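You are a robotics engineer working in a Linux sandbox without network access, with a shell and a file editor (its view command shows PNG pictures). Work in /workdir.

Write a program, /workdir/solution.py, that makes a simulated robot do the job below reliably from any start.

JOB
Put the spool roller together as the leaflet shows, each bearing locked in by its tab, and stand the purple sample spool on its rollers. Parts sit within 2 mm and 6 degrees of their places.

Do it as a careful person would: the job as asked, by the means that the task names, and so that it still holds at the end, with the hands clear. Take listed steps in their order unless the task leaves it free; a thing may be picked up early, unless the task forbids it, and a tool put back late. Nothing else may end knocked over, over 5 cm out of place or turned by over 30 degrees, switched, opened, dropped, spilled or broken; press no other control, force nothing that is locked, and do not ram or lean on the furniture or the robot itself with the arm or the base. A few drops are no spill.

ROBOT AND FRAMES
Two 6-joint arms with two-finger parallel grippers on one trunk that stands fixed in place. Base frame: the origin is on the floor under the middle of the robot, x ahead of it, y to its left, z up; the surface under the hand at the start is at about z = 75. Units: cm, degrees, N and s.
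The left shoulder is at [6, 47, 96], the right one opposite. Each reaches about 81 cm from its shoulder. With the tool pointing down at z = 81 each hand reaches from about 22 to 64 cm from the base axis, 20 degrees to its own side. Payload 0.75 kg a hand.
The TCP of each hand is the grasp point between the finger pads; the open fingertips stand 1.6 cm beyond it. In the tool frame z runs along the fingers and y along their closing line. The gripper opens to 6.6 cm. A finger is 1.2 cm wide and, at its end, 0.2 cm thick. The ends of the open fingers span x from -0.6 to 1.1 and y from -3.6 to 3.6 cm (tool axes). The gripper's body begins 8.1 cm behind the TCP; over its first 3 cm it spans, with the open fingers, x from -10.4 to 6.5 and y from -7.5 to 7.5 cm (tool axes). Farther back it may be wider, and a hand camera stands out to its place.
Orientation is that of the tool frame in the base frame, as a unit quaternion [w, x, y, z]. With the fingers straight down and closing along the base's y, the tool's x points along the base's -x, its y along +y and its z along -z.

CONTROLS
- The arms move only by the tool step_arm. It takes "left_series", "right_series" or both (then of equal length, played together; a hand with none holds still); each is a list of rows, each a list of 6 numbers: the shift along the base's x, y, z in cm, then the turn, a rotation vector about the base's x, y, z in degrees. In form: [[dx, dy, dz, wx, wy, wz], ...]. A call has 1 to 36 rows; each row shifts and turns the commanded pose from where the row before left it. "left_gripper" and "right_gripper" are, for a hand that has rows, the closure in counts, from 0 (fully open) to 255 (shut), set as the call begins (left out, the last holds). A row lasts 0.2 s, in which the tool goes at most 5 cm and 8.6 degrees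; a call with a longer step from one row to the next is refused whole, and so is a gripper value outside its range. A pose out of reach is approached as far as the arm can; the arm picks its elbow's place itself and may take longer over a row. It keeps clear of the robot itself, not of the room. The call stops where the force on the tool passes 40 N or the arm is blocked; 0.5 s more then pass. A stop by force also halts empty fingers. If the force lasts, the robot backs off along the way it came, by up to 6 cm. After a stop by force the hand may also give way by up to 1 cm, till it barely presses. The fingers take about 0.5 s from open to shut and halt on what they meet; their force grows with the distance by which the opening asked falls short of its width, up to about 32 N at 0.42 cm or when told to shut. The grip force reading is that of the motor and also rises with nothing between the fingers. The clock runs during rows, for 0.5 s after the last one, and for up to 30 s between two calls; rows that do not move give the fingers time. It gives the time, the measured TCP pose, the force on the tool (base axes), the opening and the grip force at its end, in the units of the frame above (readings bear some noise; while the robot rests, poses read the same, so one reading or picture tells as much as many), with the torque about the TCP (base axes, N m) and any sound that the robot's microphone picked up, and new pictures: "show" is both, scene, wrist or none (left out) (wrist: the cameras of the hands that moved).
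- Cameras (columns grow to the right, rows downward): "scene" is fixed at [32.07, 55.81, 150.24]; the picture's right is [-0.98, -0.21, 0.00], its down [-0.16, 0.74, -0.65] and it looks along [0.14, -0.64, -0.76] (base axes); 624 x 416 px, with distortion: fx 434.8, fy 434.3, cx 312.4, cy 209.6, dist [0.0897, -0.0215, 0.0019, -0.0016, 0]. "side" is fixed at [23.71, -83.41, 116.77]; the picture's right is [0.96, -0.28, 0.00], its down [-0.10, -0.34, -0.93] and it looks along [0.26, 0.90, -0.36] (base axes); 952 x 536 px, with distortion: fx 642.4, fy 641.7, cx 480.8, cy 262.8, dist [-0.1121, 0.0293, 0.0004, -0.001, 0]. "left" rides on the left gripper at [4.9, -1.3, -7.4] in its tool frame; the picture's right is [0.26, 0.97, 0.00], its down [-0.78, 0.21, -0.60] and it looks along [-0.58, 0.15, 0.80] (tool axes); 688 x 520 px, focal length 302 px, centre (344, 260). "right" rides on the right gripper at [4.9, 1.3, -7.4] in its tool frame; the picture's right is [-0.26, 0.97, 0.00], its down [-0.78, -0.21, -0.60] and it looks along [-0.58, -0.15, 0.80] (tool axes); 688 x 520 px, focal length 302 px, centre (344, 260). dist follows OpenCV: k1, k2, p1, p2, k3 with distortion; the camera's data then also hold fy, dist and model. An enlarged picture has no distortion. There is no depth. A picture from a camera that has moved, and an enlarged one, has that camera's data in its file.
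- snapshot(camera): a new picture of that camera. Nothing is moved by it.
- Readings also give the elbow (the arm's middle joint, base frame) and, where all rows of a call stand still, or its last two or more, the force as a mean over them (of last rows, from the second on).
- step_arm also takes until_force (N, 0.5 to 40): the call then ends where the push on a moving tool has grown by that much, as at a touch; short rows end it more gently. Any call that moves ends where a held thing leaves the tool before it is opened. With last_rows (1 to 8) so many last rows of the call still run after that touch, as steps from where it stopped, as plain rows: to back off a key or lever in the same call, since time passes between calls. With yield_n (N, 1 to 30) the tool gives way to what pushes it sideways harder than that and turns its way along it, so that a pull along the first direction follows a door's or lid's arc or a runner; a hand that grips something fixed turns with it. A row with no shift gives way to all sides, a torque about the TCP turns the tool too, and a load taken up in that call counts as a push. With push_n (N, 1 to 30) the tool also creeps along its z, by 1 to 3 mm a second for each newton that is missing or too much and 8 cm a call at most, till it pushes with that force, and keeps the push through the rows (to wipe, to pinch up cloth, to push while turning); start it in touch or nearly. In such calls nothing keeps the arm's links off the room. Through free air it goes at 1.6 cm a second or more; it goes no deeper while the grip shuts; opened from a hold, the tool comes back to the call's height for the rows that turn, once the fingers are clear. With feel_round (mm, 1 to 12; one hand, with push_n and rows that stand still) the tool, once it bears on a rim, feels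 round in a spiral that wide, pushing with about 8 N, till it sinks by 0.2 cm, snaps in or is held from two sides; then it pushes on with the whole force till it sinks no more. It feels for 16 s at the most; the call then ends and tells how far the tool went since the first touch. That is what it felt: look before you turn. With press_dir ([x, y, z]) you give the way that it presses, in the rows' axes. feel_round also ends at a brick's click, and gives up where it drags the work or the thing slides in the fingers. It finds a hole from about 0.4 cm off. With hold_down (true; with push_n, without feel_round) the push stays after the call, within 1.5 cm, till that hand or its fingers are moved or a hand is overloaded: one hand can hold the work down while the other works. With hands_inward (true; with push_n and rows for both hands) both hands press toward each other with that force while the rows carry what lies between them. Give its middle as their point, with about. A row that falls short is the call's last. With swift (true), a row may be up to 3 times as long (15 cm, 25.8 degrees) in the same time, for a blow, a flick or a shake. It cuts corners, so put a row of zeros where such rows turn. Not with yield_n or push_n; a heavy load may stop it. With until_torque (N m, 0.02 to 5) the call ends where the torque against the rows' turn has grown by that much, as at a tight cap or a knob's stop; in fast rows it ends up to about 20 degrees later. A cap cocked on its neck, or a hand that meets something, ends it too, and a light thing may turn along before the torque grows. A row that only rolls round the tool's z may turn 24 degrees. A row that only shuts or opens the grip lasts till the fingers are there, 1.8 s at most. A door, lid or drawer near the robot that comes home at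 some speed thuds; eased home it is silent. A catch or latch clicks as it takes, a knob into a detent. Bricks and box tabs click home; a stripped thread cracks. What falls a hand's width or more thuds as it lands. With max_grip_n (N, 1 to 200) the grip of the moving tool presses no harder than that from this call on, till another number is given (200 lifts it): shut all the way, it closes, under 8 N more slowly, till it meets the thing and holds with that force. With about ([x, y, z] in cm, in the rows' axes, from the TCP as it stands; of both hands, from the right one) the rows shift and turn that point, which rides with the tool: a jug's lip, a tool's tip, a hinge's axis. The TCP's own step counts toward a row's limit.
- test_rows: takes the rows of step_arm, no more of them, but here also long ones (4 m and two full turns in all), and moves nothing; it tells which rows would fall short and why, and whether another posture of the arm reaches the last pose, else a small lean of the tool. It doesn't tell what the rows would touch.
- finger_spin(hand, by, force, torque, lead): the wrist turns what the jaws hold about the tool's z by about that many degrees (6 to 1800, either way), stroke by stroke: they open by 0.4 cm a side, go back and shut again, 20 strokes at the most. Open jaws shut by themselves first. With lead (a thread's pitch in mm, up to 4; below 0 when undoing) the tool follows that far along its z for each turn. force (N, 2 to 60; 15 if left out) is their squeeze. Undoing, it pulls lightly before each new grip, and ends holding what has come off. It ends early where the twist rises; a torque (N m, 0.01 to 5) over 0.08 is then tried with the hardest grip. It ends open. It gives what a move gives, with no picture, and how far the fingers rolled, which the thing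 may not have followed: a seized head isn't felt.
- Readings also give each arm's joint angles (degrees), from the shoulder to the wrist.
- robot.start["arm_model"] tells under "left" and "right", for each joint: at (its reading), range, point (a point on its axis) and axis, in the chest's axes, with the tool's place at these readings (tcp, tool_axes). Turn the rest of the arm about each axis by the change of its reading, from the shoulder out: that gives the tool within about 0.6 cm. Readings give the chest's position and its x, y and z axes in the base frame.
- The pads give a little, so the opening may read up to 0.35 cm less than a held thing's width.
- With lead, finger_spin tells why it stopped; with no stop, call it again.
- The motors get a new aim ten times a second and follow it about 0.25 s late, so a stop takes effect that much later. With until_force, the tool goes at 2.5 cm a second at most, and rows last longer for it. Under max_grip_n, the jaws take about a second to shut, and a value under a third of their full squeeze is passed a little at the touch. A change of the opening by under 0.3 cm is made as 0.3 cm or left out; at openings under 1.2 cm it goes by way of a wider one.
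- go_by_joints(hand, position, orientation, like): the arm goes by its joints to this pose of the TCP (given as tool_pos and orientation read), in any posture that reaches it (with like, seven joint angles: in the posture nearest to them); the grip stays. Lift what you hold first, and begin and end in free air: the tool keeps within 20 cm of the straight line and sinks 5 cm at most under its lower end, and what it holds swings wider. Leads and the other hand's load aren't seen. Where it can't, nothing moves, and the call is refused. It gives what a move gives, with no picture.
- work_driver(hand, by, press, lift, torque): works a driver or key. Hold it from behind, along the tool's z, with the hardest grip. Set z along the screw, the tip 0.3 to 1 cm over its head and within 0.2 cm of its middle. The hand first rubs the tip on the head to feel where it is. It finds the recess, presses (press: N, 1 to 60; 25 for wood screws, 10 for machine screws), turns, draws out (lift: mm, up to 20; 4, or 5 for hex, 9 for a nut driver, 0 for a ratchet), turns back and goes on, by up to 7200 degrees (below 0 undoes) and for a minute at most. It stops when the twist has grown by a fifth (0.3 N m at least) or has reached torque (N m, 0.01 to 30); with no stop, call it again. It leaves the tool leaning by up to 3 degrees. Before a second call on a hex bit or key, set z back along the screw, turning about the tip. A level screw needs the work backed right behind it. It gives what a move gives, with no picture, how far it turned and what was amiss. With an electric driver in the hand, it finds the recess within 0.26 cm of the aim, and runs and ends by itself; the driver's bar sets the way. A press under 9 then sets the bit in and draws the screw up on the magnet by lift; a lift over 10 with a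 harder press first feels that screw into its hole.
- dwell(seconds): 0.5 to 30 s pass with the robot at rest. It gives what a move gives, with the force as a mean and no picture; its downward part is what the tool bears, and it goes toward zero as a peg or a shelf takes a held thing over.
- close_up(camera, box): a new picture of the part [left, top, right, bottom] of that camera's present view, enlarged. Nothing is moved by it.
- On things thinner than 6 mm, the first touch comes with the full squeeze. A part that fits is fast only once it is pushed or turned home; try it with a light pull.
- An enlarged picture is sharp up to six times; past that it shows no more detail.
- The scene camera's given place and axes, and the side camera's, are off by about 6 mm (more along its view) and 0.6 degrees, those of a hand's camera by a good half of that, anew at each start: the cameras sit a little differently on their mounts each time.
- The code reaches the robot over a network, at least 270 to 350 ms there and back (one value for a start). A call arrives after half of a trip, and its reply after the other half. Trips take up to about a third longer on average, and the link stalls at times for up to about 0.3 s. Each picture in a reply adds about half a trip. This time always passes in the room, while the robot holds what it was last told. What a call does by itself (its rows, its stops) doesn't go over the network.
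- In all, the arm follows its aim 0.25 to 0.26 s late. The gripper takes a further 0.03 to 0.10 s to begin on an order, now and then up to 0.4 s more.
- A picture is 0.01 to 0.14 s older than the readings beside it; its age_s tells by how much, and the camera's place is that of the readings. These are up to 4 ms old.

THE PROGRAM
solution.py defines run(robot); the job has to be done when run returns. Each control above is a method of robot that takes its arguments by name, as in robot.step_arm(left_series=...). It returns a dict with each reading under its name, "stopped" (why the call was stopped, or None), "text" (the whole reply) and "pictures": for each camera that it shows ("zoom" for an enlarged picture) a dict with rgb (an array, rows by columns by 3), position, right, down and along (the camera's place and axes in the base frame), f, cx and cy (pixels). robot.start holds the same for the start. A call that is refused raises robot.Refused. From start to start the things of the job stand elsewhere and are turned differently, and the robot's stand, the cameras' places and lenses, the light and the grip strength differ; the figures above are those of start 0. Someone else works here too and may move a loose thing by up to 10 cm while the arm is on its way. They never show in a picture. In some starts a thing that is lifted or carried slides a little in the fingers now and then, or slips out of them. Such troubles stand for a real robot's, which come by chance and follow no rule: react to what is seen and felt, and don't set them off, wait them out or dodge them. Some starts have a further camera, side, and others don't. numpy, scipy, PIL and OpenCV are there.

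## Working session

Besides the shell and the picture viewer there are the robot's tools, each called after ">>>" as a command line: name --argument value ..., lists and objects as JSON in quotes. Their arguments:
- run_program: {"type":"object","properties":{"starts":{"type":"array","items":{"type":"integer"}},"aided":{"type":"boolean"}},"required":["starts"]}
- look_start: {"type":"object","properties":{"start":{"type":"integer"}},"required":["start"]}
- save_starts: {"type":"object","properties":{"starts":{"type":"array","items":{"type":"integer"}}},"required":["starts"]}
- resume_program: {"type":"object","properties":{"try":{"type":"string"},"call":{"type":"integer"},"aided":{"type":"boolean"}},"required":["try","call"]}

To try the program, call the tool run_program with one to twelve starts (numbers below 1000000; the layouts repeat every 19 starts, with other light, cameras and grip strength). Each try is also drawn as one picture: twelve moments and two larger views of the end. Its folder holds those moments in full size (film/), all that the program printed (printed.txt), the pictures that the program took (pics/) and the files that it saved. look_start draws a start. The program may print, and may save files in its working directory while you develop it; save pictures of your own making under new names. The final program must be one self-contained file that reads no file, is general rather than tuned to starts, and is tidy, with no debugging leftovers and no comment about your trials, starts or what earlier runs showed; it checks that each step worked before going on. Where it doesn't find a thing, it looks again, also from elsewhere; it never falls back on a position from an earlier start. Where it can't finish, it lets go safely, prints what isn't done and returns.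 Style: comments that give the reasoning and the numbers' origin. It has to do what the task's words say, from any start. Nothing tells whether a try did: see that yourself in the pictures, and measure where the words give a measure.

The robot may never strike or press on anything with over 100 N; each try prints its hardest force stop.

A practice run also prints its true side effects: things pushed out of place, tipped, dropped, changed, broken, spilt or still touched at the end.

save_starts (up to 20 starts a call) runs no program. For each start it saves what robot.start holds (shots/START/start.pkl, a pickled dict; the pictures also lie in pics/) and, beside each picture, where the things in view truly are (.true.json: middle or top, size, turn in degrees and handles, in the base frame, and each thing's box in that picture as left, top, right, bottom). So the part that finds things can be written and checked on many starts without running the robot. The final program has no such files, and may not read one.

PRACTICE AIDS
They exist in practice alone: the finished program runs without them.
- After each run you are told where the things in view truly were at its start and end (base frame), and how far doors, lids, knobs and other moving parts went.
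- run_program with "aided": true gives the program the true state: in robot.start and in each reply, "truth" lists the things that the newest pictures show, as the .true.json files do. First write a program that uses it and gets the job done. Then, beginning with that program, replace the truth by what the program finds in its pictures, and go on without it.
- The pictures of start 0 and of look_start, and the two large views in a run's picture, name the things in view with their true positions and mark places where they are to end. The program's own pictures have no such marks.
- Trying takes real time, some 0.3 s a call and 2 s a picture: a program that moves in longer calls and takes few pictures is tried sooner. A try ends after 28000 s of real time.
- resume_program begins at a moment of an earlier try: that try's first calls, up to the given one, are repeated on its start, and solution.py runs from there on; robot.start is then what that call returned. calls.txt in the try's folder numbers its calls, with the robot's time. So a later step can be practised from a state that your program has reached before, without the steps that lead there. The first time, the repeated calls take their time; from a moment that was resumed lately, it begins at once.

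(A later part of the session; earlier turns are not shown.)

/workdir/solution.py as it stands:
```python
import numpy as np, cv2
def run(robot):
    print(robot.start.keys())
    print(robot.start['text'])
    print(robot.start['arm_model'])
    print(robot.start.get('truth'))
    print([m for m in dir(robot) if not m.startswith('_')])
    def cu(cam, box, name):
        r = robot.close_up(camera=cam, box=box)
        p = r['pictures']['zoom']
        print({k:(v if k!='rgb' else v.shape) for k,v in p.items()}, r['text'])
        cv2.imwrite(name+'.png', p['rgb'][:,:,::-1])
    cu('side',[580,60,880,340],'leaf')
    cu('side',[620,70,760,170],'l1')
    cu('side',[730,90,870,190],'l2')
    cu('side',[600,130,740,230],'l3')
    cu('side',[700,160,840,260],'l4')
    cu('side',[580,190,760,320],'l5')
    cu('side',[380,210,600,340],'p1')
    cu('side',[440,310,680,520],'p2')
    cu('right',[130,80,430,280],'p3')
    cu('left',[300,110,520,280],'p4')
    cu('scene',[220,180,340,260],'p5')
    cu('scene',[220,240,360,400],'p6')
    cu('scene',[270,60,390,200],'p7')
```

View /workdir/runs/002_start0/film.png

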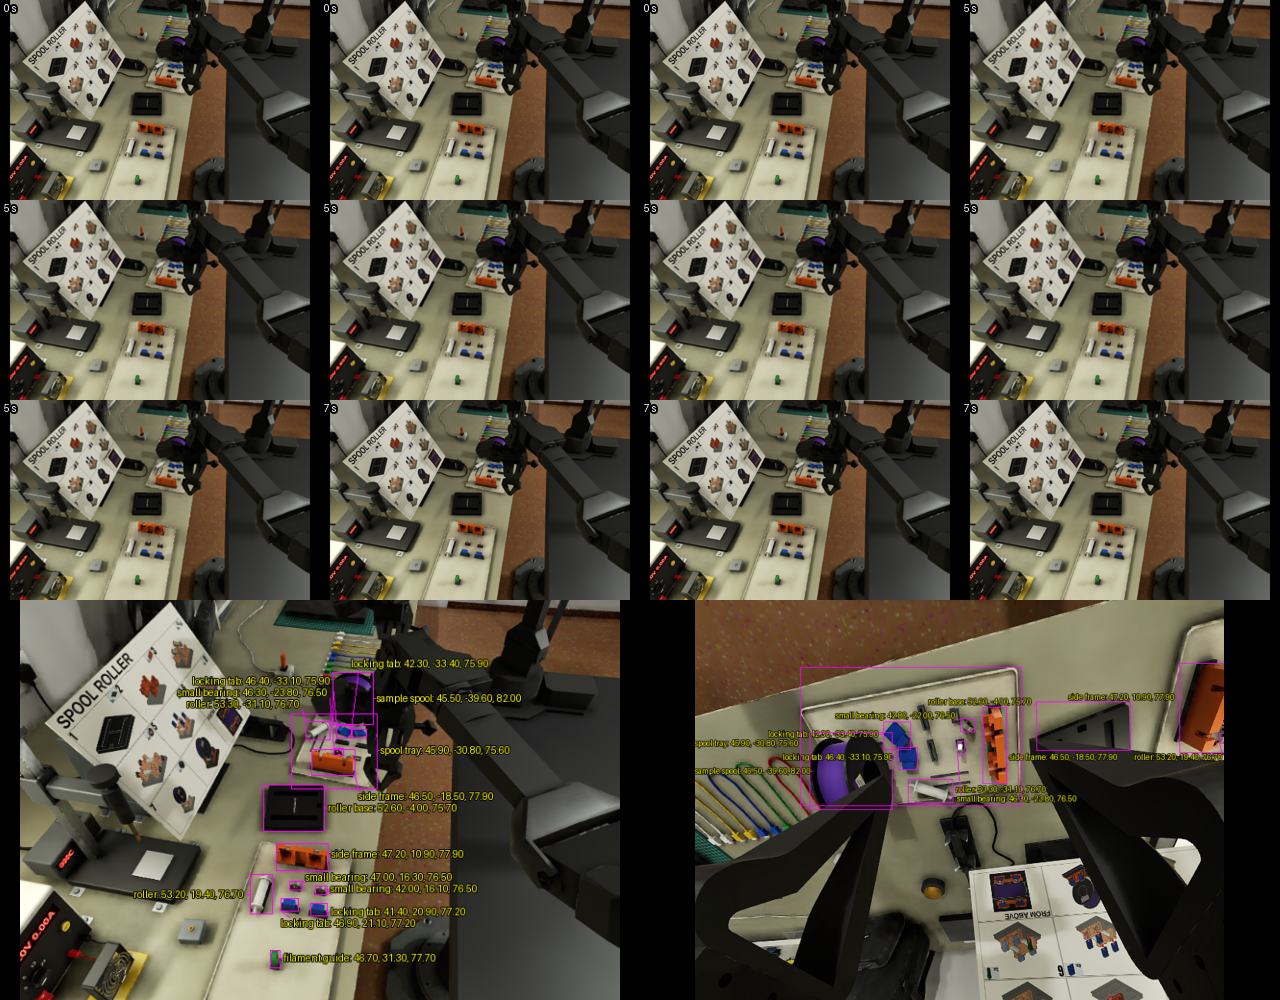

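View /workdir/runs/002_start0/leaf.png

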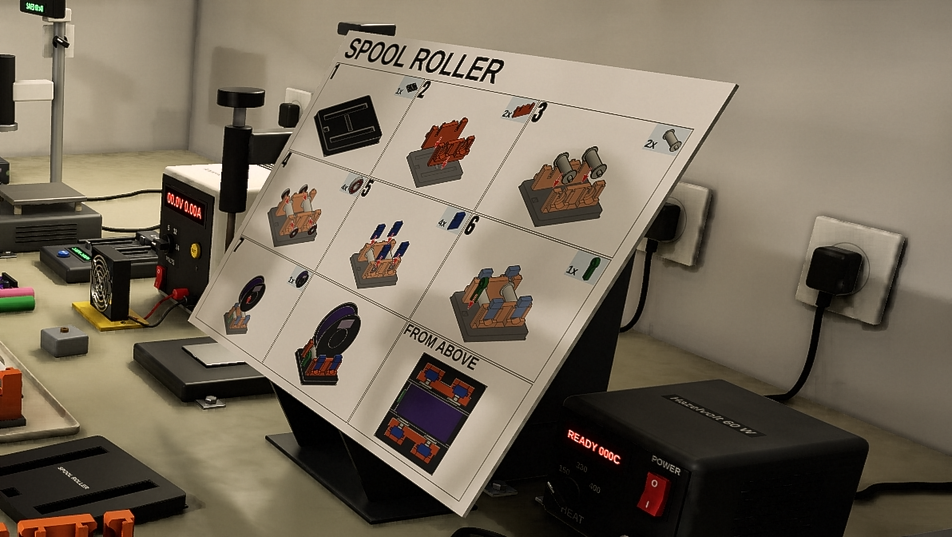

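View /workdir/runs/002_start0/l1.png

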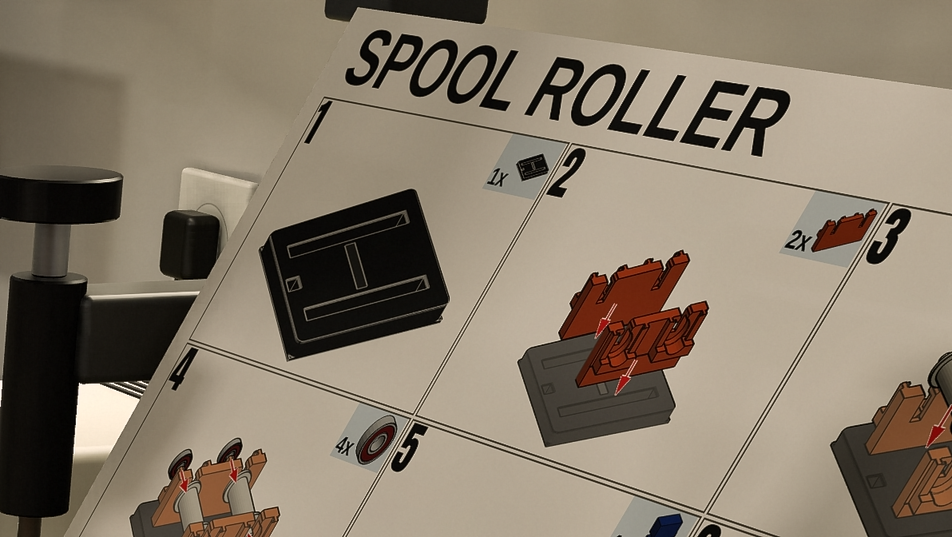

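View /workdir/runs/002_start0/p3.png

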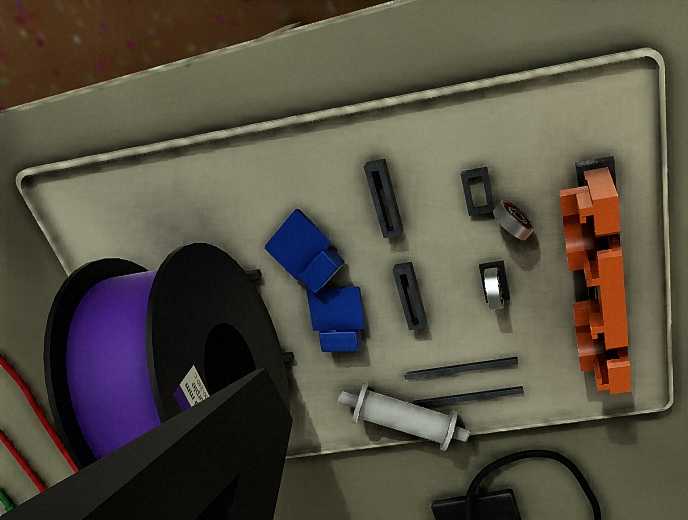

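View /workdir/runs/002_start0/p4.png

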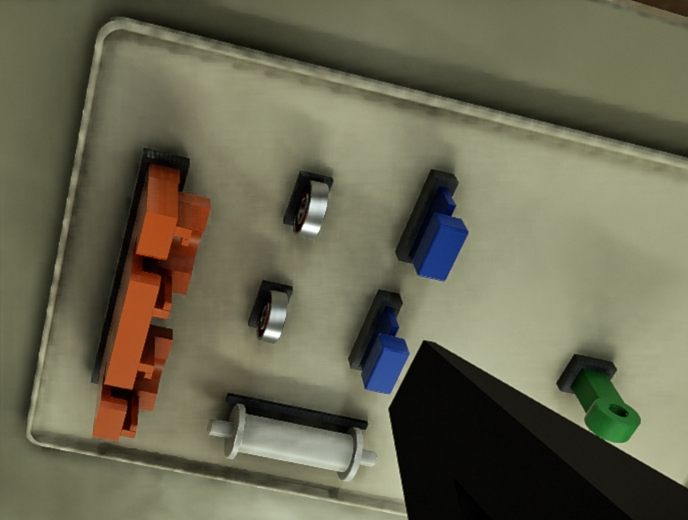

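```bash
cd /workdir; cat > t.py <<'E'
import json,glob,pickle
for s in range(19):
    d={}
    for f in glob.glob(f'shots/{s}/pics/*.true.json'):
        for t in json.load(open(f))['things']:
            d[(t['name'],tuple(t['centre']))]=t
    st=pickle.load(open(f'shots/{s}/start.pkl','rb'))
    print('==',s,list(st['pictures']),st['left_tool_pos'],st['right_tool_pos'], st['pictures']['scene']['position'])
    print('  '+' | '.join(f"{k[0].split()[-1]} {k[1][0]},{k[1][1]},{k[1][2]} y{t['yaw']:.0f}"+(f" T{t['tilt']}" if t['tilt']>1 else '') for k,t in sorted(d.items())))
    if s<4: print({k[0]:t['size'] for k,t in d.items()})
E
python3 t.py
```

```text
== 0 ['scene', 'right', 'left', 'side'] [34.21, 9.06, 103.73] [36.11, -20.94, 104.16] [ 32.07  55.81 150.24]
  guide 46.7,31.3,77.7 y-89 | tab 41.4,20.9,77.2 y-89 | tab 42.3,-33.4,75.9 y32 T79 | tab 46.4,-33.1,75.9 y-10 T79 | tab 46.9,21.1,77.2 y-89 | roller 53.2,19.4,76.7 y-89 | roller 53.3,-31.1,76.7 y-123 T35 | base 52.6,-4.0,75.7 y-78 | spool 45.5,-39.6,82.0 y-93 | frame 46.5,-18.5,77.9 y-93 | frame 47.2,10.9,77.9 y91 | bearing 42.0,16.1,76.5 y-89 | bearing 42.8,-22.0,76.5 y-51 T5 | bearing 46.3,-23.8,76.5 y-93 | bearing 47.0,16.3,76.5 y-89 | tray 45.9,-30.8,75.6 y-93
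{'roller base': [13.0, 13.2, 1.4], 'side frame': [2.5, 10.4, 5.0], 'roller': [8.3, 2.6, 2.6], 'small bearing': [0.7, 2.2, 2.2], 'locking tab': [1.2, 3.0, 3.6], 'filament guide': [2.0, 1.0, 4.6], 'sample spool': [5.0, 13.2, 13.2], 'spool tray': [33.0, 20.0, 1.3]}
== 1 ['scene', 'right', 'left', 'side'] [37.08, 19.18, 100.4] [33.67, -10.41, 103.3] [ 10.34  70.1  189.04]
  guide 46.0,42.4,77.7 y-92 | tab 40.2,32.4,77.2 y-92 | tab 41.6,-20.0,77.2 y-86 | tab 45.7,32.2,77.2 y-92 | tab 48.8,-24.0,75.9 y-21 T79 | roller 51.8,30.2,76.7 y-92 | roller 53.1,-17.5,76.7 y-86 | base 55.2,6.9,75.7 y79 | tray 45.7,34.4,75.6 y-92 | spool 47.9,-30.6,82.0 y-86 | frame 45.3,22.1,77.9 y88 | frame 46.4,-9.5,77.9 y-86 | bearing 40.5,27.6,76.5 y-92 | bearing 41.7,-15.2,76.5 y-86 | bearing 45.5,27.4,76.5 y-92 | bearing 45.7,-16.8,76.5 y98 T4
{'roller base': [13.0, 13.2, 1.4], 'side frame': [2.5, 10.4, 5.0], 'roller': [8.3, 2.6, 2.6], 'small bearing': [0.7, 2.2, 2.2], 'locking tab': [1.2, 3.0, 3.6], 'filament guide': [2.0, 1.0, 4.6], 'sample spool': [5.0, 13.2, 13.2], 'roller tray': [33.0, 20.0, 1.3]}
== 2 ['scene', 'right', 'left', 'side'] [34.85, 5.36, 95.97] [32.86, -25.9, 107.69] [ 27.9  -76.49 141.87]
  guide 49.7,28.6,77.7 y-90 | tab 44.2,18.5,77.2 y-90 | tab 47.0,-33.7,77.2 y-93 | tab 49.7,18.4,77.2 y-90 | tab 50.7,-39.4,75.9 y-27 T79 | roller 55.9,16.6,76.7 y-90 | roller 58.7,-32.4,76.7 y-93 | base 62.9,-7.7,75.7 y-74 | tray 49.7,20.6,75.6 y-90 | spool 52.1,-44.9,82.0 y-93 | frame 49.7,8.3,77.9 y90 | frame 52.9,-23.8,77.9 y-93 | bearing 44.7,13.7,76.5 y-90 | bearing 47.7,-28.9,76.5 y-93 | bearing 49.7,13.6,76.5 y-90 | bearing 54.2,-30.9,76.5 y57 T5
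{'roller base': [13.0, 13.2, 1.4], 'side frame': [2.5, 10.4, 5.0], 'roller': [8.3, 2.6, 2.6], 'small bearing': [0.7, 2.2, 2.2], 'locking tab': [1.2, 3.0, 3.6], 'filament guide': [2.0, 1.0, 4.6], 'sample spool': [5.0, 13.2, 13.2], 'roller tray': [33.0, 20.0, 1.3]}
== 3 ['scene', 'right', 'left', 'side'] [28.41, 5.19, 105.0] [36.94, -19.31, 100.8] [ 90.89 -19.29 147.5 ]
  guide 31.1,30.2,77.7 y-86 | tab 26.3,-29.3,77.2 y-90 | tab 26.3,19.7,77.2 y-86 | tab 31.8,20.1,77.2 y-86 | tab 35.0,-34.5,75.9 y-26 T79 | roller 38.1,18.7,76.7 y-86 | roller 38.3,-26.5,76.7 y-177 | base 36.0,-3.9,75.7 y-88 | spool 31.9,-40.3,82.0 y-90 | frame 31.8,-19.2,77.9 y-90 | frame 32.6,10.0,77.9 y94 | bearing 26.8,-24.5,76.5 y-90 | bearing 27.2,14.9,76.5 y-86 | bearing 31.0,-22.9,76.5 y93 T5 | bearing 32.2,15.3,76.5 y-86 | tray 31.8,-31.5,75.6 y-90
{'roller base': [13.0, 13.2, 1.4], 'side frame': [2.5, 10.4, 5.0], 'roller': [8.3, 2.6, 2.6], 'small bearing': [0.7, 2.2, 2.2], 'locking tab': [1.2, 3.0, 3.6], 'filament guide': [2.0, 1.0, 4.6], 'sample spool': [5.0, 13.2, 13.2], 'spool tray': [33.0, 20.0, 1.3]}
== 4 ['scene', 'right', 'left', 'side'] [34.04, 9.4, 99.99] [44.25, -37.79, 102.26] [ 67.93  59.64 134.65]
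  guide 44.9,27.0,77.7 y-87 | tab 39.9,16.5,77.2 y-87 | tab 41.5,-38.6,75.9 y-63 T79 | tab 45.4,16.8,77.2 y-87 | tab 46.3,-39.2,75.9 y132 T79 | roller 51.7,15.3,76.7 y-87 | roller 55.9,-32.1,76.7 y-83 T39 | base 45.2,-7.2,75.7 y81 | spool 47.0,-46.1,82.0 y-93 | frame 45.9,6.6,77.9 y93 | frame 48.1,-25.0,77.9 y-93 | bearing 40.7,11.7,76.5 y-87 | bearing 42.8,-30.1,76.5 y-93 | bearing 45.7,12.0,76.5 y-87 | bearing 49.7,-33.0,76.5 y-144 T4 | tray 47.4,-37.3,75.6 y-93
== 5 ['scene', 'right', 'left', 'side'] [35.15, 1.68, 95.97] [29.97, -32.88, 99.18] [ 96.27 -60.06 135.73]
  guide 44.1,21.1,77.7 y-91 | tab 36.0,-39.5,77.2 y-87 | tab 38.4,11.0,77.2 y-91 | tab 41.5,-39.2,77.2 y-87 | tab 43.9,10.9,77.2 y-91 | roller 47.6,-37.2,76.7 y-87 | roller 50.0,9.0,76.7 y-91 | base 41.5,-13.9,75.7 y-107 | tray 43.9,13.1,75.6 y-91 | spool 42.1,-50.2,82.0 y-87 | frame 41.0,-29.1,77.9 y-87 | frame 43.7,0.8,77.9 y89 | bearing 36.2,-34.7,76.5 y-87 | bearing 38.7,6.2,76.5 y-91 | bearing 41.2,-34.4,76.5 y-87 | bearing 43.7,6.1,76.5 y-91
== 6 ['scene', 'right', 'left', 'side'] [32.46, 14.1, 102.32] [30.84, -17.3, 107.08] [ 17.86 -72.43 137.8 ]
  guide 47.1,30.6,77.7 y-91 | tab 41.3,-29.3,77.2 y-90 | tab 41.5,20.5,77.2 y-91 | tab 44.3,-32.5,75.9 y-76 T79 | tab 47.0,20.4,77.2 y-91 | roller 53.0,-27.5,76.7 y-90 | roller 53.1,18.5,76.7 y-91 | base 52.9,-3.5,75.7 y178 | tray 47.0,22.6,75.6 y-91 | spool 46.9,-40.3,82.0 y-90 | frame 46.8,-19.2,77.9 y-90 | frame 46.8,10.2,77.9 y89 | bearing 40.9,-22.7,76.5 y144 T5 | bearing 41.9,15.7,76.5 y-91 | bearing 46.8,-24.5,76.5 y-90 | bearing 46.9,15.6,76.5 y-91
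== 7 ['scene', 'right', 'left', 'side'] [34.33, 8.06, 102.29] [41.9, -24.95, 99.99] [ 19.3  -72.16 135.66]
  guide 49.9,30.8,77.7 y-85 | tab 45.3,20.1,77.2 y-85 | tab 46.3,-29.3,77.2 y-90 | tab 50.8,20.6,77.2 y-85 | tab 53.7,-30.4,76.3 y121 T101 | roller 57.1,19.3,76.7 y-85 | roller 58.0,-27.5,76.7 y-90 | base 50.1,-4.6,75.7 y72 | spool 51.9,-40.3,82.0 y-90 | frame 51.7,10.5,77.9 y95 | frame 51.8,-19.2,77.9 y-90 | bearing 46.2,15.4,76.5 y-85 | bearing 46.8,-26.6,76.5 y52 T4 | bearing 51.2,15.8,76.5 y-85 | bearing 53.6,-24.6,76.5 y1 T5 | tray 51.8,-31.5,75.6 y-90
== 8 ['scene', 'right', 'left', 'side'] [32.75, 13.38, 103.25] [36.69, -19.85, 102.85] [ 68.47  30.15 160.22]
  guide 34.2,32.8,77.7 y-89 | tab 28.9,22.5,77.2 y-89 | tab 31.3,-24.3,77.2 y-90 | tab 33.9,-29.0,75.9 y160 T79 | tab 34.4,22.6,77.2 y-89 | roller 40.7,20.9,76.7 y-89 | roller 43.0,-22.5,76.7 y-90 | base 43.4,-0.5,75.7 y-92 | spool 36.9,-35.3,82.0 y-90 | frame 34.6,12.4,77.9 y91 | frame 36.8,-14.2,77.9 y-90 | bearing 29.5,17.7,76.5 y-89 | bearing 31.8,-19.5,76.5 y-90 | bearing 34.5,17.8,76.5 y-89 | bearing 39.3,-20.9,76.5 y76 T4 | tray 36.8,-26.5,75.6 y-90
== 9 ['scene', 'right', 'left', 'side'] [32.93, 12.89, 102.64] [38.24, -16.54, 96.12] [ 85.02 -39.62 142.28]
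  guide 33.3,33.2,77.7 y-92 | tab 26.3,-25.2,77.2 y-91 | tab 27.5,23.2,77.2 y-92 | tab 31.8,-25.3,77.2 y-91 | tab 33.0,23.0,77.2 y-92 | roller 38.1,-23.7,76.7 y-91 | roller 39.1,21.0,76.7 y-92 | base 35.3,-0.3,75.7 y-85 | spool 31.7,-36.3,82.0 y-91 | frame 32.0,-15.2,77.9 y-91 | frame 32.7,12.9,77.9 y88 | bearing 26.9,-20.4,76.5 y-91 | bearing 27.8,18.4,76.5 y-92 | bearing 31.9,-20.5,76.5 y-91 | bearing 32.8,18.2,76.5 y-92 | tray 31.8,-27.5,75.6 y-91
== 10 ['scene', 'right', 'left', 'side'] [34.19, 8.93, 101.69] [34.88, -23.0, 108.58] [ 10.45 -70.82 144.62]
  guide 48.5,27.6,77.7 y-90 | tab 41.3,-34.3,77.2 y-90 | tab 43.0,17.4,77.2 y-90 | tab 46.8,-34.3,77.2 y-90 | tab 48.5,17.4,77.2 y-90 | roller 53.0,-32.5,76.7 y-90 | roller 54.7,15.7,76.7 y-90 | base 52.9,-7.8,75.7 y165 | tray 48.5,19.6,75.6 y-90 | spool 46.7,-46.3,82.0 y-86 | frame 46.8,-24.2,77.9 y-90 | frame 48.6,7.3,77.9 y90 | bearing 41.8,-29.5,76.5 y-90 T2 | bearing 43.5,12.6,76.5 y-90 | bearing 46.8,-29.5,76.5 y-90 | bearing 48.5,12.6,76.5 y-90
== 11 ['scene', 'right', 'left', 'side'] [34.48, 23.64, 104.97] [28.12, -6.25, 105.55] [ 63.83  48.93 160.26]
  guide 45.5,39.4,77.7 y-90 | tab 40.0,29.2,77.2 y-90 | tab 44.4,-23.6,75.9 y140 T79 | tab 45.5,29.2,77.2 y-90 | tab 46.8,-19.3,77.2 y-90 | roller 51.7,27.3,76.7 y-90 | roller 53.0,-17.5,76.7 y-90 | base 55.5,5.1,75.7 y-163 | tray 45.5,31.4,75.6 y-90 | spool 46.9,-30.3,82.0 y-90 | frame 45.4,19.0,77.9 y90 | frame 46.8,-9.2,77.9 y-90 | bearing 40.4,24.4,76.5 y-90 | bearing 41.8,-14.5,76.5 y-90 | bearing 45.4,24.4,76.5 y-90 | bearing 46.8,-14.5,76.5 y-90
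== 12 ['scene', 'right', 'left', 'side'] [35.17, -1.16, 95.91] [41.02, -39.24, 105.9] [ 97.59 -24.02 138.82]
  guide 30.4,24.9,77.7 y-89 | tab 25.1,14.6,77.2 y-89 | tab 27.0,-39.7,75.9 y107 T79 | tab 30.6,14.7,77.2 y-89 | tab 34.9,-40.9,75.9 y115 T79 | roller 36.8,13.0,76.7 y-89 | roller 38.9,-33.7,76.7 y-93 | base 35.7,-11.0,75.7 y-100 | tray 30.5,16.9,75.6 y-89 | spool 32.2,-46.2,82.0 y-93 | frame 30.8,4.5,77.9 y91 | frame 33.1,-25.0,77.9 y-93 | bearing 25.7,9.8,76.5 y-89 | bearing 27.8,-30.1,76.5 y-93 | bearing 30.7,9.9,76.5 y-89 | bearing 33.0,-37.1,76.5 y-137 T4
== 13 ['scene', 'right', 'left', 'side'] [33.45, 11.37, 98.51] [33.07, -12.32, 103.78] [ 80.19  33.92 161.15]
  guide 47.8,34.6,77.7 y-91 | tab 41.9,-24.5,77.2 y-91 | tab 42.1,24.5,77.2 y-91 | tab 44.6,-30.2,75.9 y-178 T79 | tab 47.6,24.4,77.2 y-91 | roller 51.6,-27.9,76.7 y134 | roller 53.8,22.5,76.7 y-91 | base 51.1,0.0,75.7 y-95 | tray 47.6,26.6,75.6 y-91 | spool 47.2,-38.9,82.0 y88 T5 | frame 47.4,14.3,77.9 y89 | frame 47.5,-14.4,77.9 y-91 | bearing 42.4,-19.7,76.5 y-91 T2 | bearing 42.5,19.7,76.5 y-91 | bearing 47.5,19.6,76.5 y-91 | bearing 48.6,-17.6,76.5 y-81 T4
== 14 ['scene', 'right', 'left', 'side'] [28.33, 5.79, 104.99] [34.71, -23.29, 107.74] [100.88  13.32 150.82]
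  guide 48.2,27.0,77.7 y-95 | tab 41.7,-33.6,77.2 y-89 | tab 41.7,17.3,77.2 y-95 | tab 47.2,16.8,77.2 y-95 | tab 47.8,-39.5,75.9 y-109 T79 | roller 53.0,-34.2,76.7 y84 | roller 53.2,14.4,76.7 y-95 | base 47.7,-10.5,75.7 y-87 | spool 47.5,-44.5,82.0 y-89 | frame 46.3,6.7,77.9 y85 | frame 47.0,-23.4,77.9 y-89 | bearing 41.8,12.5,76.5 y-95 | bearing 42.1,-28.8,76.5 y-89 | bearing 46.7,12.0,76.5 y-95 | bearing 47.1,-28.7,76.5 y-89 | tray 47.2,-35.7,75.6 y-89
== 15 ['scene', 'right', 'left', 'side'] [35.05, 3.63, 98.7] [40.54, -35.5, 108.42] [  8.3  -77.2  137.99]
  guide 37.8,23.9,77.7 y-97 | tab 31.1,-34.2,77.2 y-87 | tab 31.2,14.4,77.2 y-97 | tab 36.7,13.8,77.2 y-97 | tab 39.1,-36.4,75.9 y150 T79 | roller 42.6,11.3,76.7 y-97 | roller 42.7,-31.8,76.7 y-87 | base 42.5,-10.0,75.7 y-90 | tray 36.9,16.0,75.6 y-97 | spool 37.3,-44.9,82.0 y-87 | frame 35.5,3.7,77.9 y83 | frame 36.1,-23.8,77.9 y-87 | bearing 31.1,9.6,76.5 y-97 | bearing 31.4,-29.4,76.5 y-87 | bearing 36.1,9.0,76.5 y-97 | bearing 39.0,-30.0,76.5 y118 T5
== 16 ['scene', 'right', 'left', 'side'] [34.65, 6.76, 99.09] [36.34, -20.66, 103.71] [ 15.95 -73.51 133.98]
  guide 46.6,29.3,77.7 y-85 | tab 42.0,-29.3,77.2 y-89 | tab 42.0,18.6,77.2 y-85 | tab 45.1,-33.9,75.9 y97 T79 | tab 47.5,19.1,77.2 y-85 | roller 53.7,-27.3,76.7 y-89 | roller 53.8,17.9,76.7 y-85 | base 55.9,-4.4,75.7 y-86 | tray 47.3,21.3,75.6 y-85 | spool 47.8,-40.2,82.0 y-89 | frame 47.3,-19.0,77.9 y-89 | frame 48.3,9.0,77.9 y95 | bearing 42.4,-24.5,76.5 y-89 | bearing 42.9,13.9,76.5 y-85 | bearing 47.4,-24.4,76.5 y-89 | bearing 47.9,14.3,76.5 y-85
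== 17 ['scene', 'right', 'left', 'side'] [28.06, 6.72, 105.2] [35.15, -29.46, 108.36] [ 62.8  -71.94 144.08]
  guide 35.1,26.1,77.7 y-84 | tab 30.7,15.4,77.2 y-84 | tab 32.5,-35.1,77.2 y-91 | tab 36.2,15.9,77.2 y-84 | tab 38.0,-35.2,77.2 y-91 | roller 42.6,14.8,76.7 y-84 | roller 44.2,-33.5,76.7 y-91 | base 35.5,-9.6,75.7 y-169 | tray 36.0,18.1,75.6 y-84 | spool 37.8,-46.2,82.0 y-91 | frame 37.3,5.9,77.9 y96 | frame 38.2,-25.0,77.9 y-91 | bearing 31.7,10.6,76.5 y-84 | bearing 33.1,-30.3,76.5 y-91 | bearing 36.7,11.2,76.5 y-84 | bearing 37.4,-33.6,76.5 y167 T98
== 18 ['scene', 'right', 'left', 'side'] [31.6, 16.0, 106.28] [31.38, -16.22, 104.24] [ 90.05   6.91 150.02]
  guide 30.8,35.0,77.7 y-84 | tab 26.5,24.3,77.2 y-84 | tab 26.7,-25.0,77.2 y-89 | tab 31.9,24.9,77.2 y-84 | tab 33.7,-30.4,75.9 y89 T79 | roller 38.3,23.8,76.7 y-84 | roller 38.4,-23.0,76.7 y-89 | base 39.0,0.0,75.7 y-92 | spool 32.5,-35.9,82.0 y-89 | frame 32.0,-14.8,77.9 y-89 | frame 33.1,14.8,77.9 y96 | bearing 27.1,-20.2,76.5 y-89 | bearing 27.5,19.5,76.5 y-84 | bearing 32.5,20.1,76.5 y-84 | bearing 35.3,-19.4,76.5 y-178 T4 | tray 32.3,-27.1,75.6 y-89
```

View /workdir/runs/002_start0/l2.png

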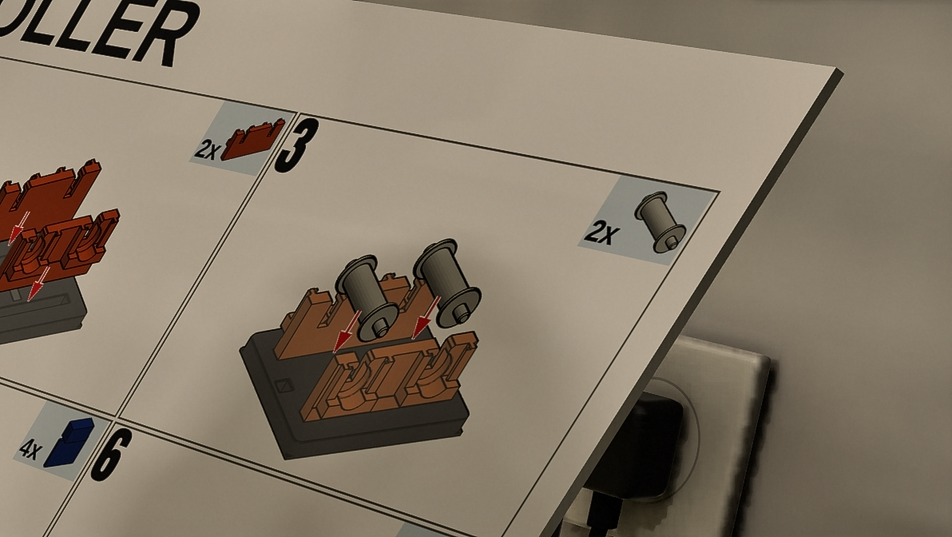

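View /workdir/runs/002_start0/l3.png

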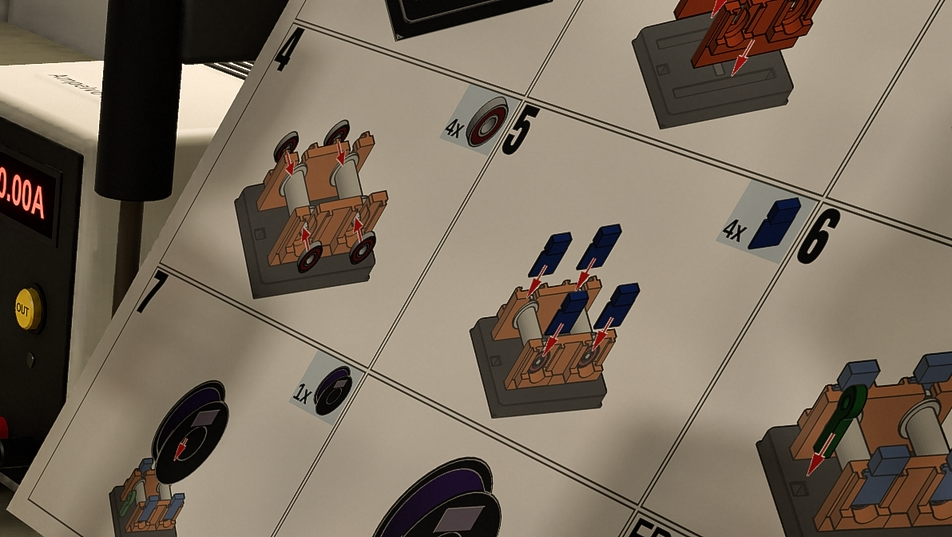

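View /workdir/runs/002_start0/l4.png

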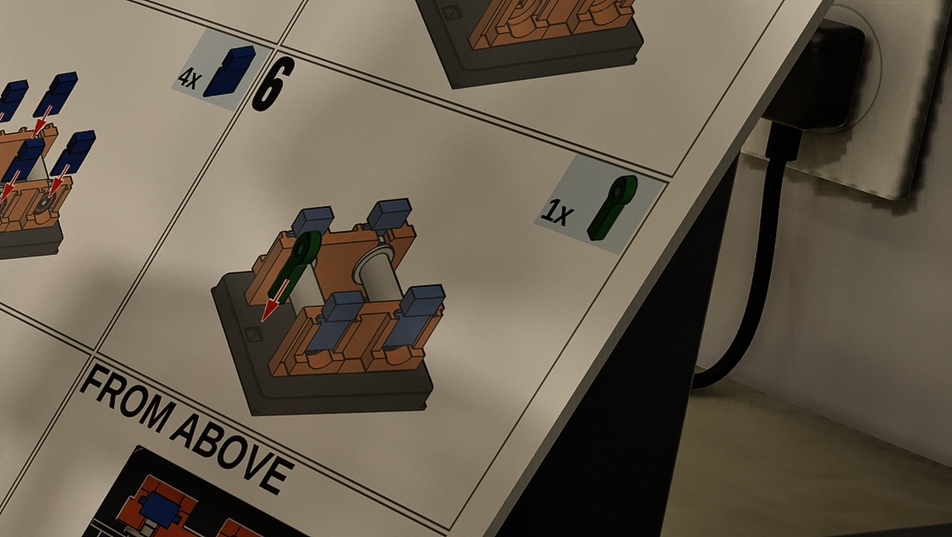

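View /workdir/runs/002_start0/l5.png

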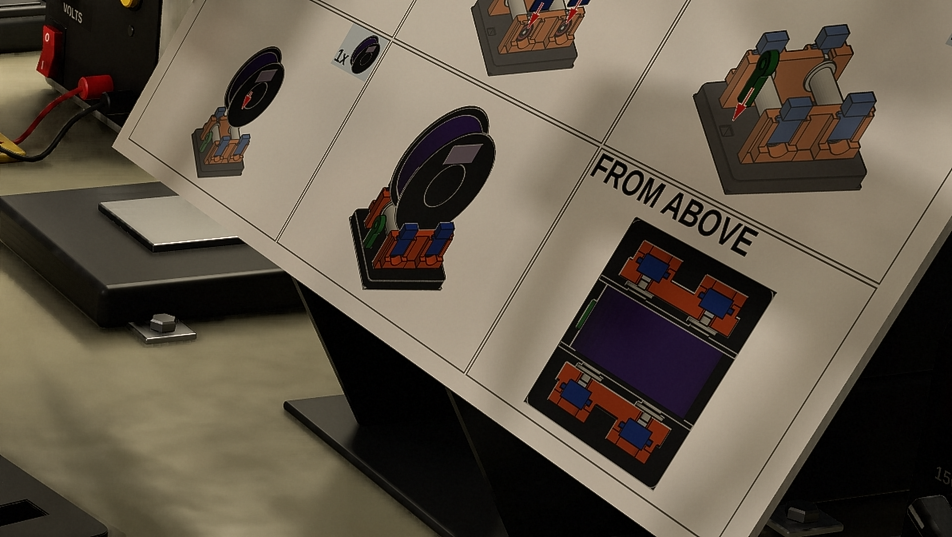

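```bash
mkdir -p /workdir/dev; cd /workdir; cat > dev/base.py <<'E'
import numpy as np, cv2, pickle, time
from scipy.spatial.transform import Rotation as Rot
np.set_printoptions(precision=2, suppress=True, linewidth=160)
def T_(R=np.eye(3), p=(0,0,0)):
    T=np.eye(4); T[:3,:3]=R; T[:3,3]=p; return T
def rv(v): return Rot.from_rotvec(np.radians(v)).as_matrix()
def rvec(R): return np.degrees(Rot.from_matrix(R).as_rotvec())
DOWN=np.diag([-1.,1,-1])
def camT(side):
    s=1 if side=='right' else -1
    al=np.array([-0.58,-0.15*s,0.8]); al/=np.linalg.norm(al)
    r=np.array([-0.26*s,0.97,0]); r-=al*(r@al); r/=np.linalg.norm(r)
    return T_(np.c_[r,np.cross(al,r),al],[4.9,1.3*s,-7.4])
class X:
    def __init__(s,robot):
        s.r=robot; s.last=robot.start; s.cmd={h:s.pose(h) for h in('left','right')}; s.n=0
    def pose(s,h):
        q=s.last[h+'_orientation']
        return T_(Rot.from_quat([q[1],q[2],q[3],q[0]]).as_matrix(),s.last[h+'_tool_pos'])
    def go(s,h,T,v=3.0,w=8.0,grip=None,hold=1,**kw):
        C=s.cmd[h]; d=T[:3,3]-C[:3,3]; r=rvec(T[:3,:3]@C[:3,:3].T)
        n=int(max(1,np.ceil(np.linalg.norm(d)/v),np.ceil(np.linalg.norm(r)/w)))
        rows=[list(np.r_[d,r]/n)]*n+[[0]*6]*hold
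        for i in range(0,len(rows),36):
            a={h+'_series':rows[i:i+36]}
            if grip is not None: a[h+'_gripper']=grip
            s.last=s.r.step_arm(**a,**kw)
            if s.last['stopped']: print('STOP',s.last['stopped']); break
        s.cmd[h]=T.copy()
        P=s.pose(h)
        print(h,'t',s.last['t'],'cmd',T[:3,3],'err',P[:3,3]-T[:3,3],rvec(P[:3,:3]@T[:3,:3].T),'F',s.last[h+'_contact_force'],'J',s.last[h+'_joint angles'],'gap',s.last[h+'_finger_gap'])
    def save(s,name,p,h=None):
        cv2.imwrite(name+'.png',p['rgb'][:,:,::-1])
        d={k:v for k,v in p.items() if k!='rgb'}
        d['read']={k:v for k,v in s.last.items() if k not in('pictures',)}
        pickle.dump(d,open(name+'.pkl','wb'))
    def snap(s,cam,name):
        p=s.r.snapshot(camera=cam)['pictures'][cam]; s.save(name,p); return p
    def zoom(s,cam,box,name):
        p=s.r.close_up(camera=cam,box=[int(b) for b in box])['pictures']['zoom']; s.save(name,p); return p
def proj(p,X):
    d=np.asarray(X,float)-p['position']
    return np.array([p['cx']+p['f']*(d@p['right'])/(d@p['along']),p['cy']+p['f']*(d@p['down'])/(d@p['along'])])
def view(h,target,yaw,pitch,dist):
    """tool pose with target on the line from the camera through a point between the fingers"""
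    R=rv([0,0,yaw])@rv([0,-pitch,0])@DOWN
    c=camT(h); aim=np.array([0,0,2.0])-c[:3,3]; aim/=np.linalg.norm(aim)
    return T_(R,np.asarray(target)-R@(c[:3,3]+aim*dist))
E
cat > dev/e1.py <<'E'
def run(robot):
    x=X(robot)
    t0=time.time()
    x.go('right',T_(DOWN,[35,-30,104]))
    h='left'
    def shot(name,target,yaw,pitch,dist,half):
        T=view(h,target,yaw,pitch,dist)
        if T[2,3]<84: print('low',name,T[2,3]); 
        x.go(h,T,hold=2)
        p=x.snap(h,name)
        u=proj(p,target); r=half*302/dist
        x.zoom(h,[max(0,u[0]-r*1.32),max(0,u[1]-r),min(688,u[0]+r*1.32),min(520,u[1]+r)],name+'z')
        print(name,time.time()-t0)
    F=[47.2,10.9,78]
    shot('f1',F,0,-25,20,6)
    shot('f2',F,-45,10,22,6)
    shot('f3',F,-90,0,20,5)
    shot('f4',F,-90,25,26,5)
    shot('f5',F,-90,-28,20,5)
    shot('f6',F,0,10,22,6)
    shot('f7',F,60,0,22,6)
    B=[52.6,-4,76]
    shot('b1',B,0,-20,24,8)
    shot('b2',B,-45,0,24,8)
    x.zoom('side',[380,60,680,330],'s1')
    shot('t1',[44,19,77],-90,10,22,5)
    shot('t2',[44,19,77],0,10,22,5)
    shot('r1',[53.2,19.4,77],0,-10,20,4)
    shot('g1',[46.7,31.3,78],0,10,22,4)
E
cat dev/base.py dev/e1.py > solution.py
```

```text
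(no output)
```

>>> run_program --starts '[0]'

```text
start 0: the program ran to its end; ended at 51 s after 41 calls; force stops 0; side effects: none; picture: runs/003_start0/film.png
truly, at the start (base frame, cm): roller base middle [52.6, -4.0, 75.7], turned -78.0 degrees; side frame middle [47.2, 10.9, 77.9], turned 91.0 degrees; roller middle [53.2, 19.4, 76.7], turned -89.0 degrees; small bearing middle [42.0, 16.1, 76.5], turned -89.0 degrees; locking tab middle [41.4, 20.9, 77.2], turned -89.0 degrees; small bearing middle [47.0, 16.3, 76.5], turned -89.0 degrees; locking tab middle [46.9, 21.1, 77.2], turned -89.0 degrees; side frame middle [46.5, -18.5, 77.9], turned -93.0 degrees; roller middle [53.3, -31.1, 76.7], turned -123.0 degrees; small bearing middle [42.8, -22.0, 76.5], turned -51.0 degrees; locking tab middle [42.3, -33.4, 75.9], turned 32.0 degrees; small bearing middle [46.3, -23.8, 76.5], turned -93.0 degrees; locking tab middle [46.4, -33.1, 75.9], turned -10.0 degrees; filament guide middle [46.7, 31.3, 77.7], turned -89.0 degrees; sample spool middle [45.5, -39.6, 82.0], turned -93.0 degrees; spool tray middle [45.9, -30.8, 75.6], turned -93.0 degrees
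truly, at the end (base frame, cm): roller base middle [52.6, -4.0, 75.7], turned -78.0 degrees; side frame middle [47.2, 10.9, 77.9], turned 91.0 degrees; roller middle [53.2, 19.4, 76.7], turned -89.0 degrees; small bearing middle [42.0, 16.1, 76.5], turned -89.0 degrees; locking tab middle [41.4, 20.9, 77.2], turned -89.0 degrees; small bearing middle [47.0, 16.3, 76.5], turned -89.0 degrees; locking tab middle [46.9, 21.1, 77.2], turned -89.0 degrees; side frame middle [46.5, -18.5, 77.9], turned -93.0 degrees; roller middle [53.3, -31.1, 76.7], turned -123.0 degrees; small bearing middle [42.8, -22.0, 76.5], turned -51.0 degrees; locking tab middle [42.3, -33.4, 75.9], turned 32.0 degrees; small bearing middle [46.3, -23.8, 76.5], turned -93.0 degrees; locking tab middle [46.4, -33.1, 75.9], turned -10.0 degrees; filament guide middle [46.7, 31.3, 77.7], turned -89.0 degrees; sample spool middle [45.5, -39.6, 82.0], turned -93.0 degrees; roller tray middle [46.9, 23.3, 75.6], turned -89.0 degrees
right t 1.7 cmd [ 35. -30. 104.] err [ 0.06  0.18 -0.03] [ 0.    0.34 -0.11] F [3.7, 2.0, 1.0] J [30.5, -3.8, 0.0, 98.3, 0.1, 85.8, 30.5] gap 6.61
left t 3.8 cmd [47.64  9.77 89.05] err [-3.15  0.21  2.59] [ 0.88 -4.27  0.27] F [-1.7, 0.1, -0.4] J [39.3, 63.7, 0.0, 14.0, 14.1, 118.3, 44.7] gap 6.61
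f1 4.142468452453613
left t 7.8 cmd [41.14 15.01 88.88] err [-3.22  0.7   2.13] [-2.83 -1.11  0.54] F [1.0, -0.7, -2.0] J [43.9, 14.5, 0.0, 101.4, 1.6, 51.4, -1.4] gap 6.61
f2 8.093835592269897
left t 11.3 cmd [46.07 15.18 88.2 ] err [-3.39  0.12  3.15] [-5.11  1.87 -0.16] F [-4.3, 2.7, 0.1] J [38.7, 27.5, 0.0, 79.2, 5.4, 71.7, -53.1] gap 6.61
f3 11.189908742904663
left t 14.4 cmd [45.34 23.81 89.06] err [-3.05  0.06  2.7 ] [-4.92  2.45 -0.54] F [3.5, -1.5, -0.8] J [19.5, 14.3, 0.0, 104.7, 34.7, 57.9, -88.5] gap 6.61
f4 14.34027647972107
left t 18.1 cmd [46.07  9.89 89.02] err [-2.85  0.12  2.9 ] [-5.32  1.73  0.43] F [2.6, -2.8, 0.8] J [49.8, 59.5, 0.0, 22.4, -14.6, 116.2, -44.7] gap 6.61
f5 17.700289011001587
left t 23.0 cmd [40.01  9.52 88.88] err [-2.93  0.35  2.36] [ 0.71 -4.59 -0.17] F [2.5, -3.1, -0.9] J [55.1, 23.5, 0.0, 87.1, -13.9, 62.1, 60.5] gap 6.61
f6 21.839056730270386
left t 26.9 cmd [45.8   5.71 89.96] err [-3.4   0.01  2.98] [ 5.87 -2.83 -0.71] F [-4.4, 4.3, -1.5] J [50.8, 46.7, 0.0, 42.3, -5.9, 93.7, 109.8] gap 6.61
f7 25.32258892059326
left t 29.2 cmd [51.55 -5.62 90.99] err [-8.1   9.45  1.45] [ 12.57 -20.6   48.67] F [-0.5, 0.2, 0.0] J [50.0, 60.4, 0.0, 16.7, -2.8, 106.1, 99.1] gap 6.61
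b1 27.854563236236572
left t 33.0 cmd [47.13 -0.83 89.72] err [-8.25 10.22  0.73] [-16.3   -9.21  50.26] F [0.0, 0.1, -2.1] J [50.7, 21.6, 0.0, 92.5, -6.2, 48.6, 59.7] gap 6.61
b2 31.114279747009277
left t 37.9 cmd [42.62 26.19 87.88] err [-7.85  9.35  2.58] [-20.23  16.26  47.75] F [2.9, -1.5, -0.7] J [2.5, -2.3, 0.0, 130.7, 38.5, 55.2, -60.6] gap 6.61
t1 36.132930278778076
left t 42.6 cmd [36.81 17.62 87.88] err [-7.85 10.01  2.63] [-14.33 -20.82  47.82] F [-1.7, 3.3, 0.8] J [58.1, -9.6, 0.0, 138.6, -41.2, 44.5, 136.9] gap 6.61
t2 40.192164182662964
left t 45.9 cmd [50.76 18.27 87.79] err [-8.17  9.58  2.44] [  2.93 -20.26  49.87] F [-3.1, 1.4, 0.3] J [31.5, 12.5, 0.0, 105.7, -9.7, 55.1, 86.4] gap 6.61
r1 43.24468517303467
left t 49.4 cmd [39.51 29.92 88.88] err [-7.94  9.36  2.77] [-14.74 -20.04  47.12] F [2.1, -1.5, -0.1] J [29.0, -24.6, 0.0, 148.8, -30.5, 33.7, 101.0] gap 6.61
g1 46.70317625999451
```

```bash
cd /workdir; cat > dev/mont.py <<'E'
import sys,cv2,numpy as np
out=sys.argv[1]; nc=int(sys.argv[2]); sc=float(sys.argv[3]); fs=sys.argv[4:]
ims=[]
for f in fs:
    im=cv2.imread(f)
    if im is None: im=np.zeros((520,688,3),np.uint8)
    im=cv2.resize(im,(int(688*sc),int(520*sc)),interpolation=cv2.INTER_AREA)
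    cv2.putText(im,f.split('/')[-1][:-4],(3,14),0,0.5,(0,255,255),1); ims.append(im)
while len(ims)%nc: ims.append(ims[0]*0)
cv2.imwrite(out,np.vstack([np.hstack(ims[i:i+nc]) for i in range(0,len(ims),nc)]))
E
cd runs/003_start0; python3 ../../dev/mont.py /tmp/m.png 2 1 f2z.png f3z.png f4z.png f5z.png
```

```text
(no output)
```

View /tmp/m.png

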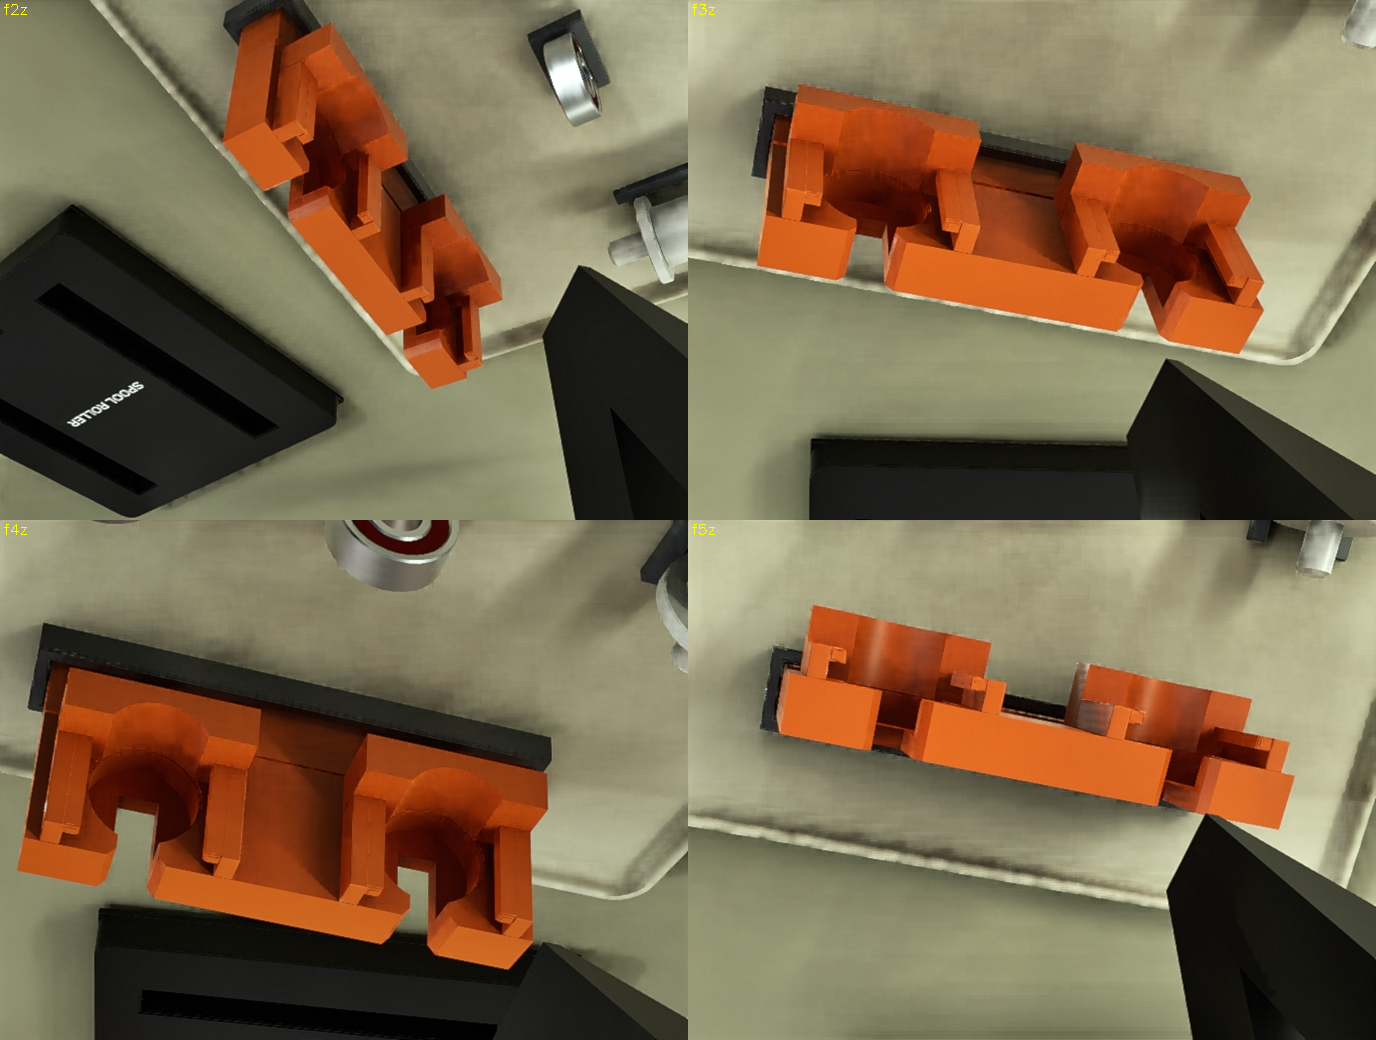

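```bash
cd /workdir; python3 - <<'E'
import cv2,numpy as np
ims=[]
for s in range(19):
    im=cv2.imread(f'shots/{s}/pics/000_scene.png'); print(s,im.shape,end='; ')
    im=cv2.resize(im,(390,260),interpolation=cv2.INTER_AREA); cv2.putText(im,str(s),(3,16),0,0.6,(0,255,255),2); ims.append(im)
ims.append(ims[0]*0)
cv2.imwrite('/tmp/m.png',np.vstack([np.hstack(ims[i:i+4]) for i in range(0,20,4)]))
E
```

```text
0 (416, 624, 3); 1 (416, 624, 3); 2 (416, 624, 3); 3 (416, 624, 3); 4 (416, 624, 3); 5 (416, 624, 3); 6 (416, 624, 3); 7 (416, 624, 3); 8 (416, 624, 3); 9 (416, 624, 3); 10 (416, 624, 3); 11 (416, 624, 3); 12 (416, 624, 3); 13 (416, 624, 3); 14 (416, 624, 3); 15 (416, 624, 3); 16 (416, 624, 3); 17 (416, 624, 3); 18 (416, 624, 3); 
```

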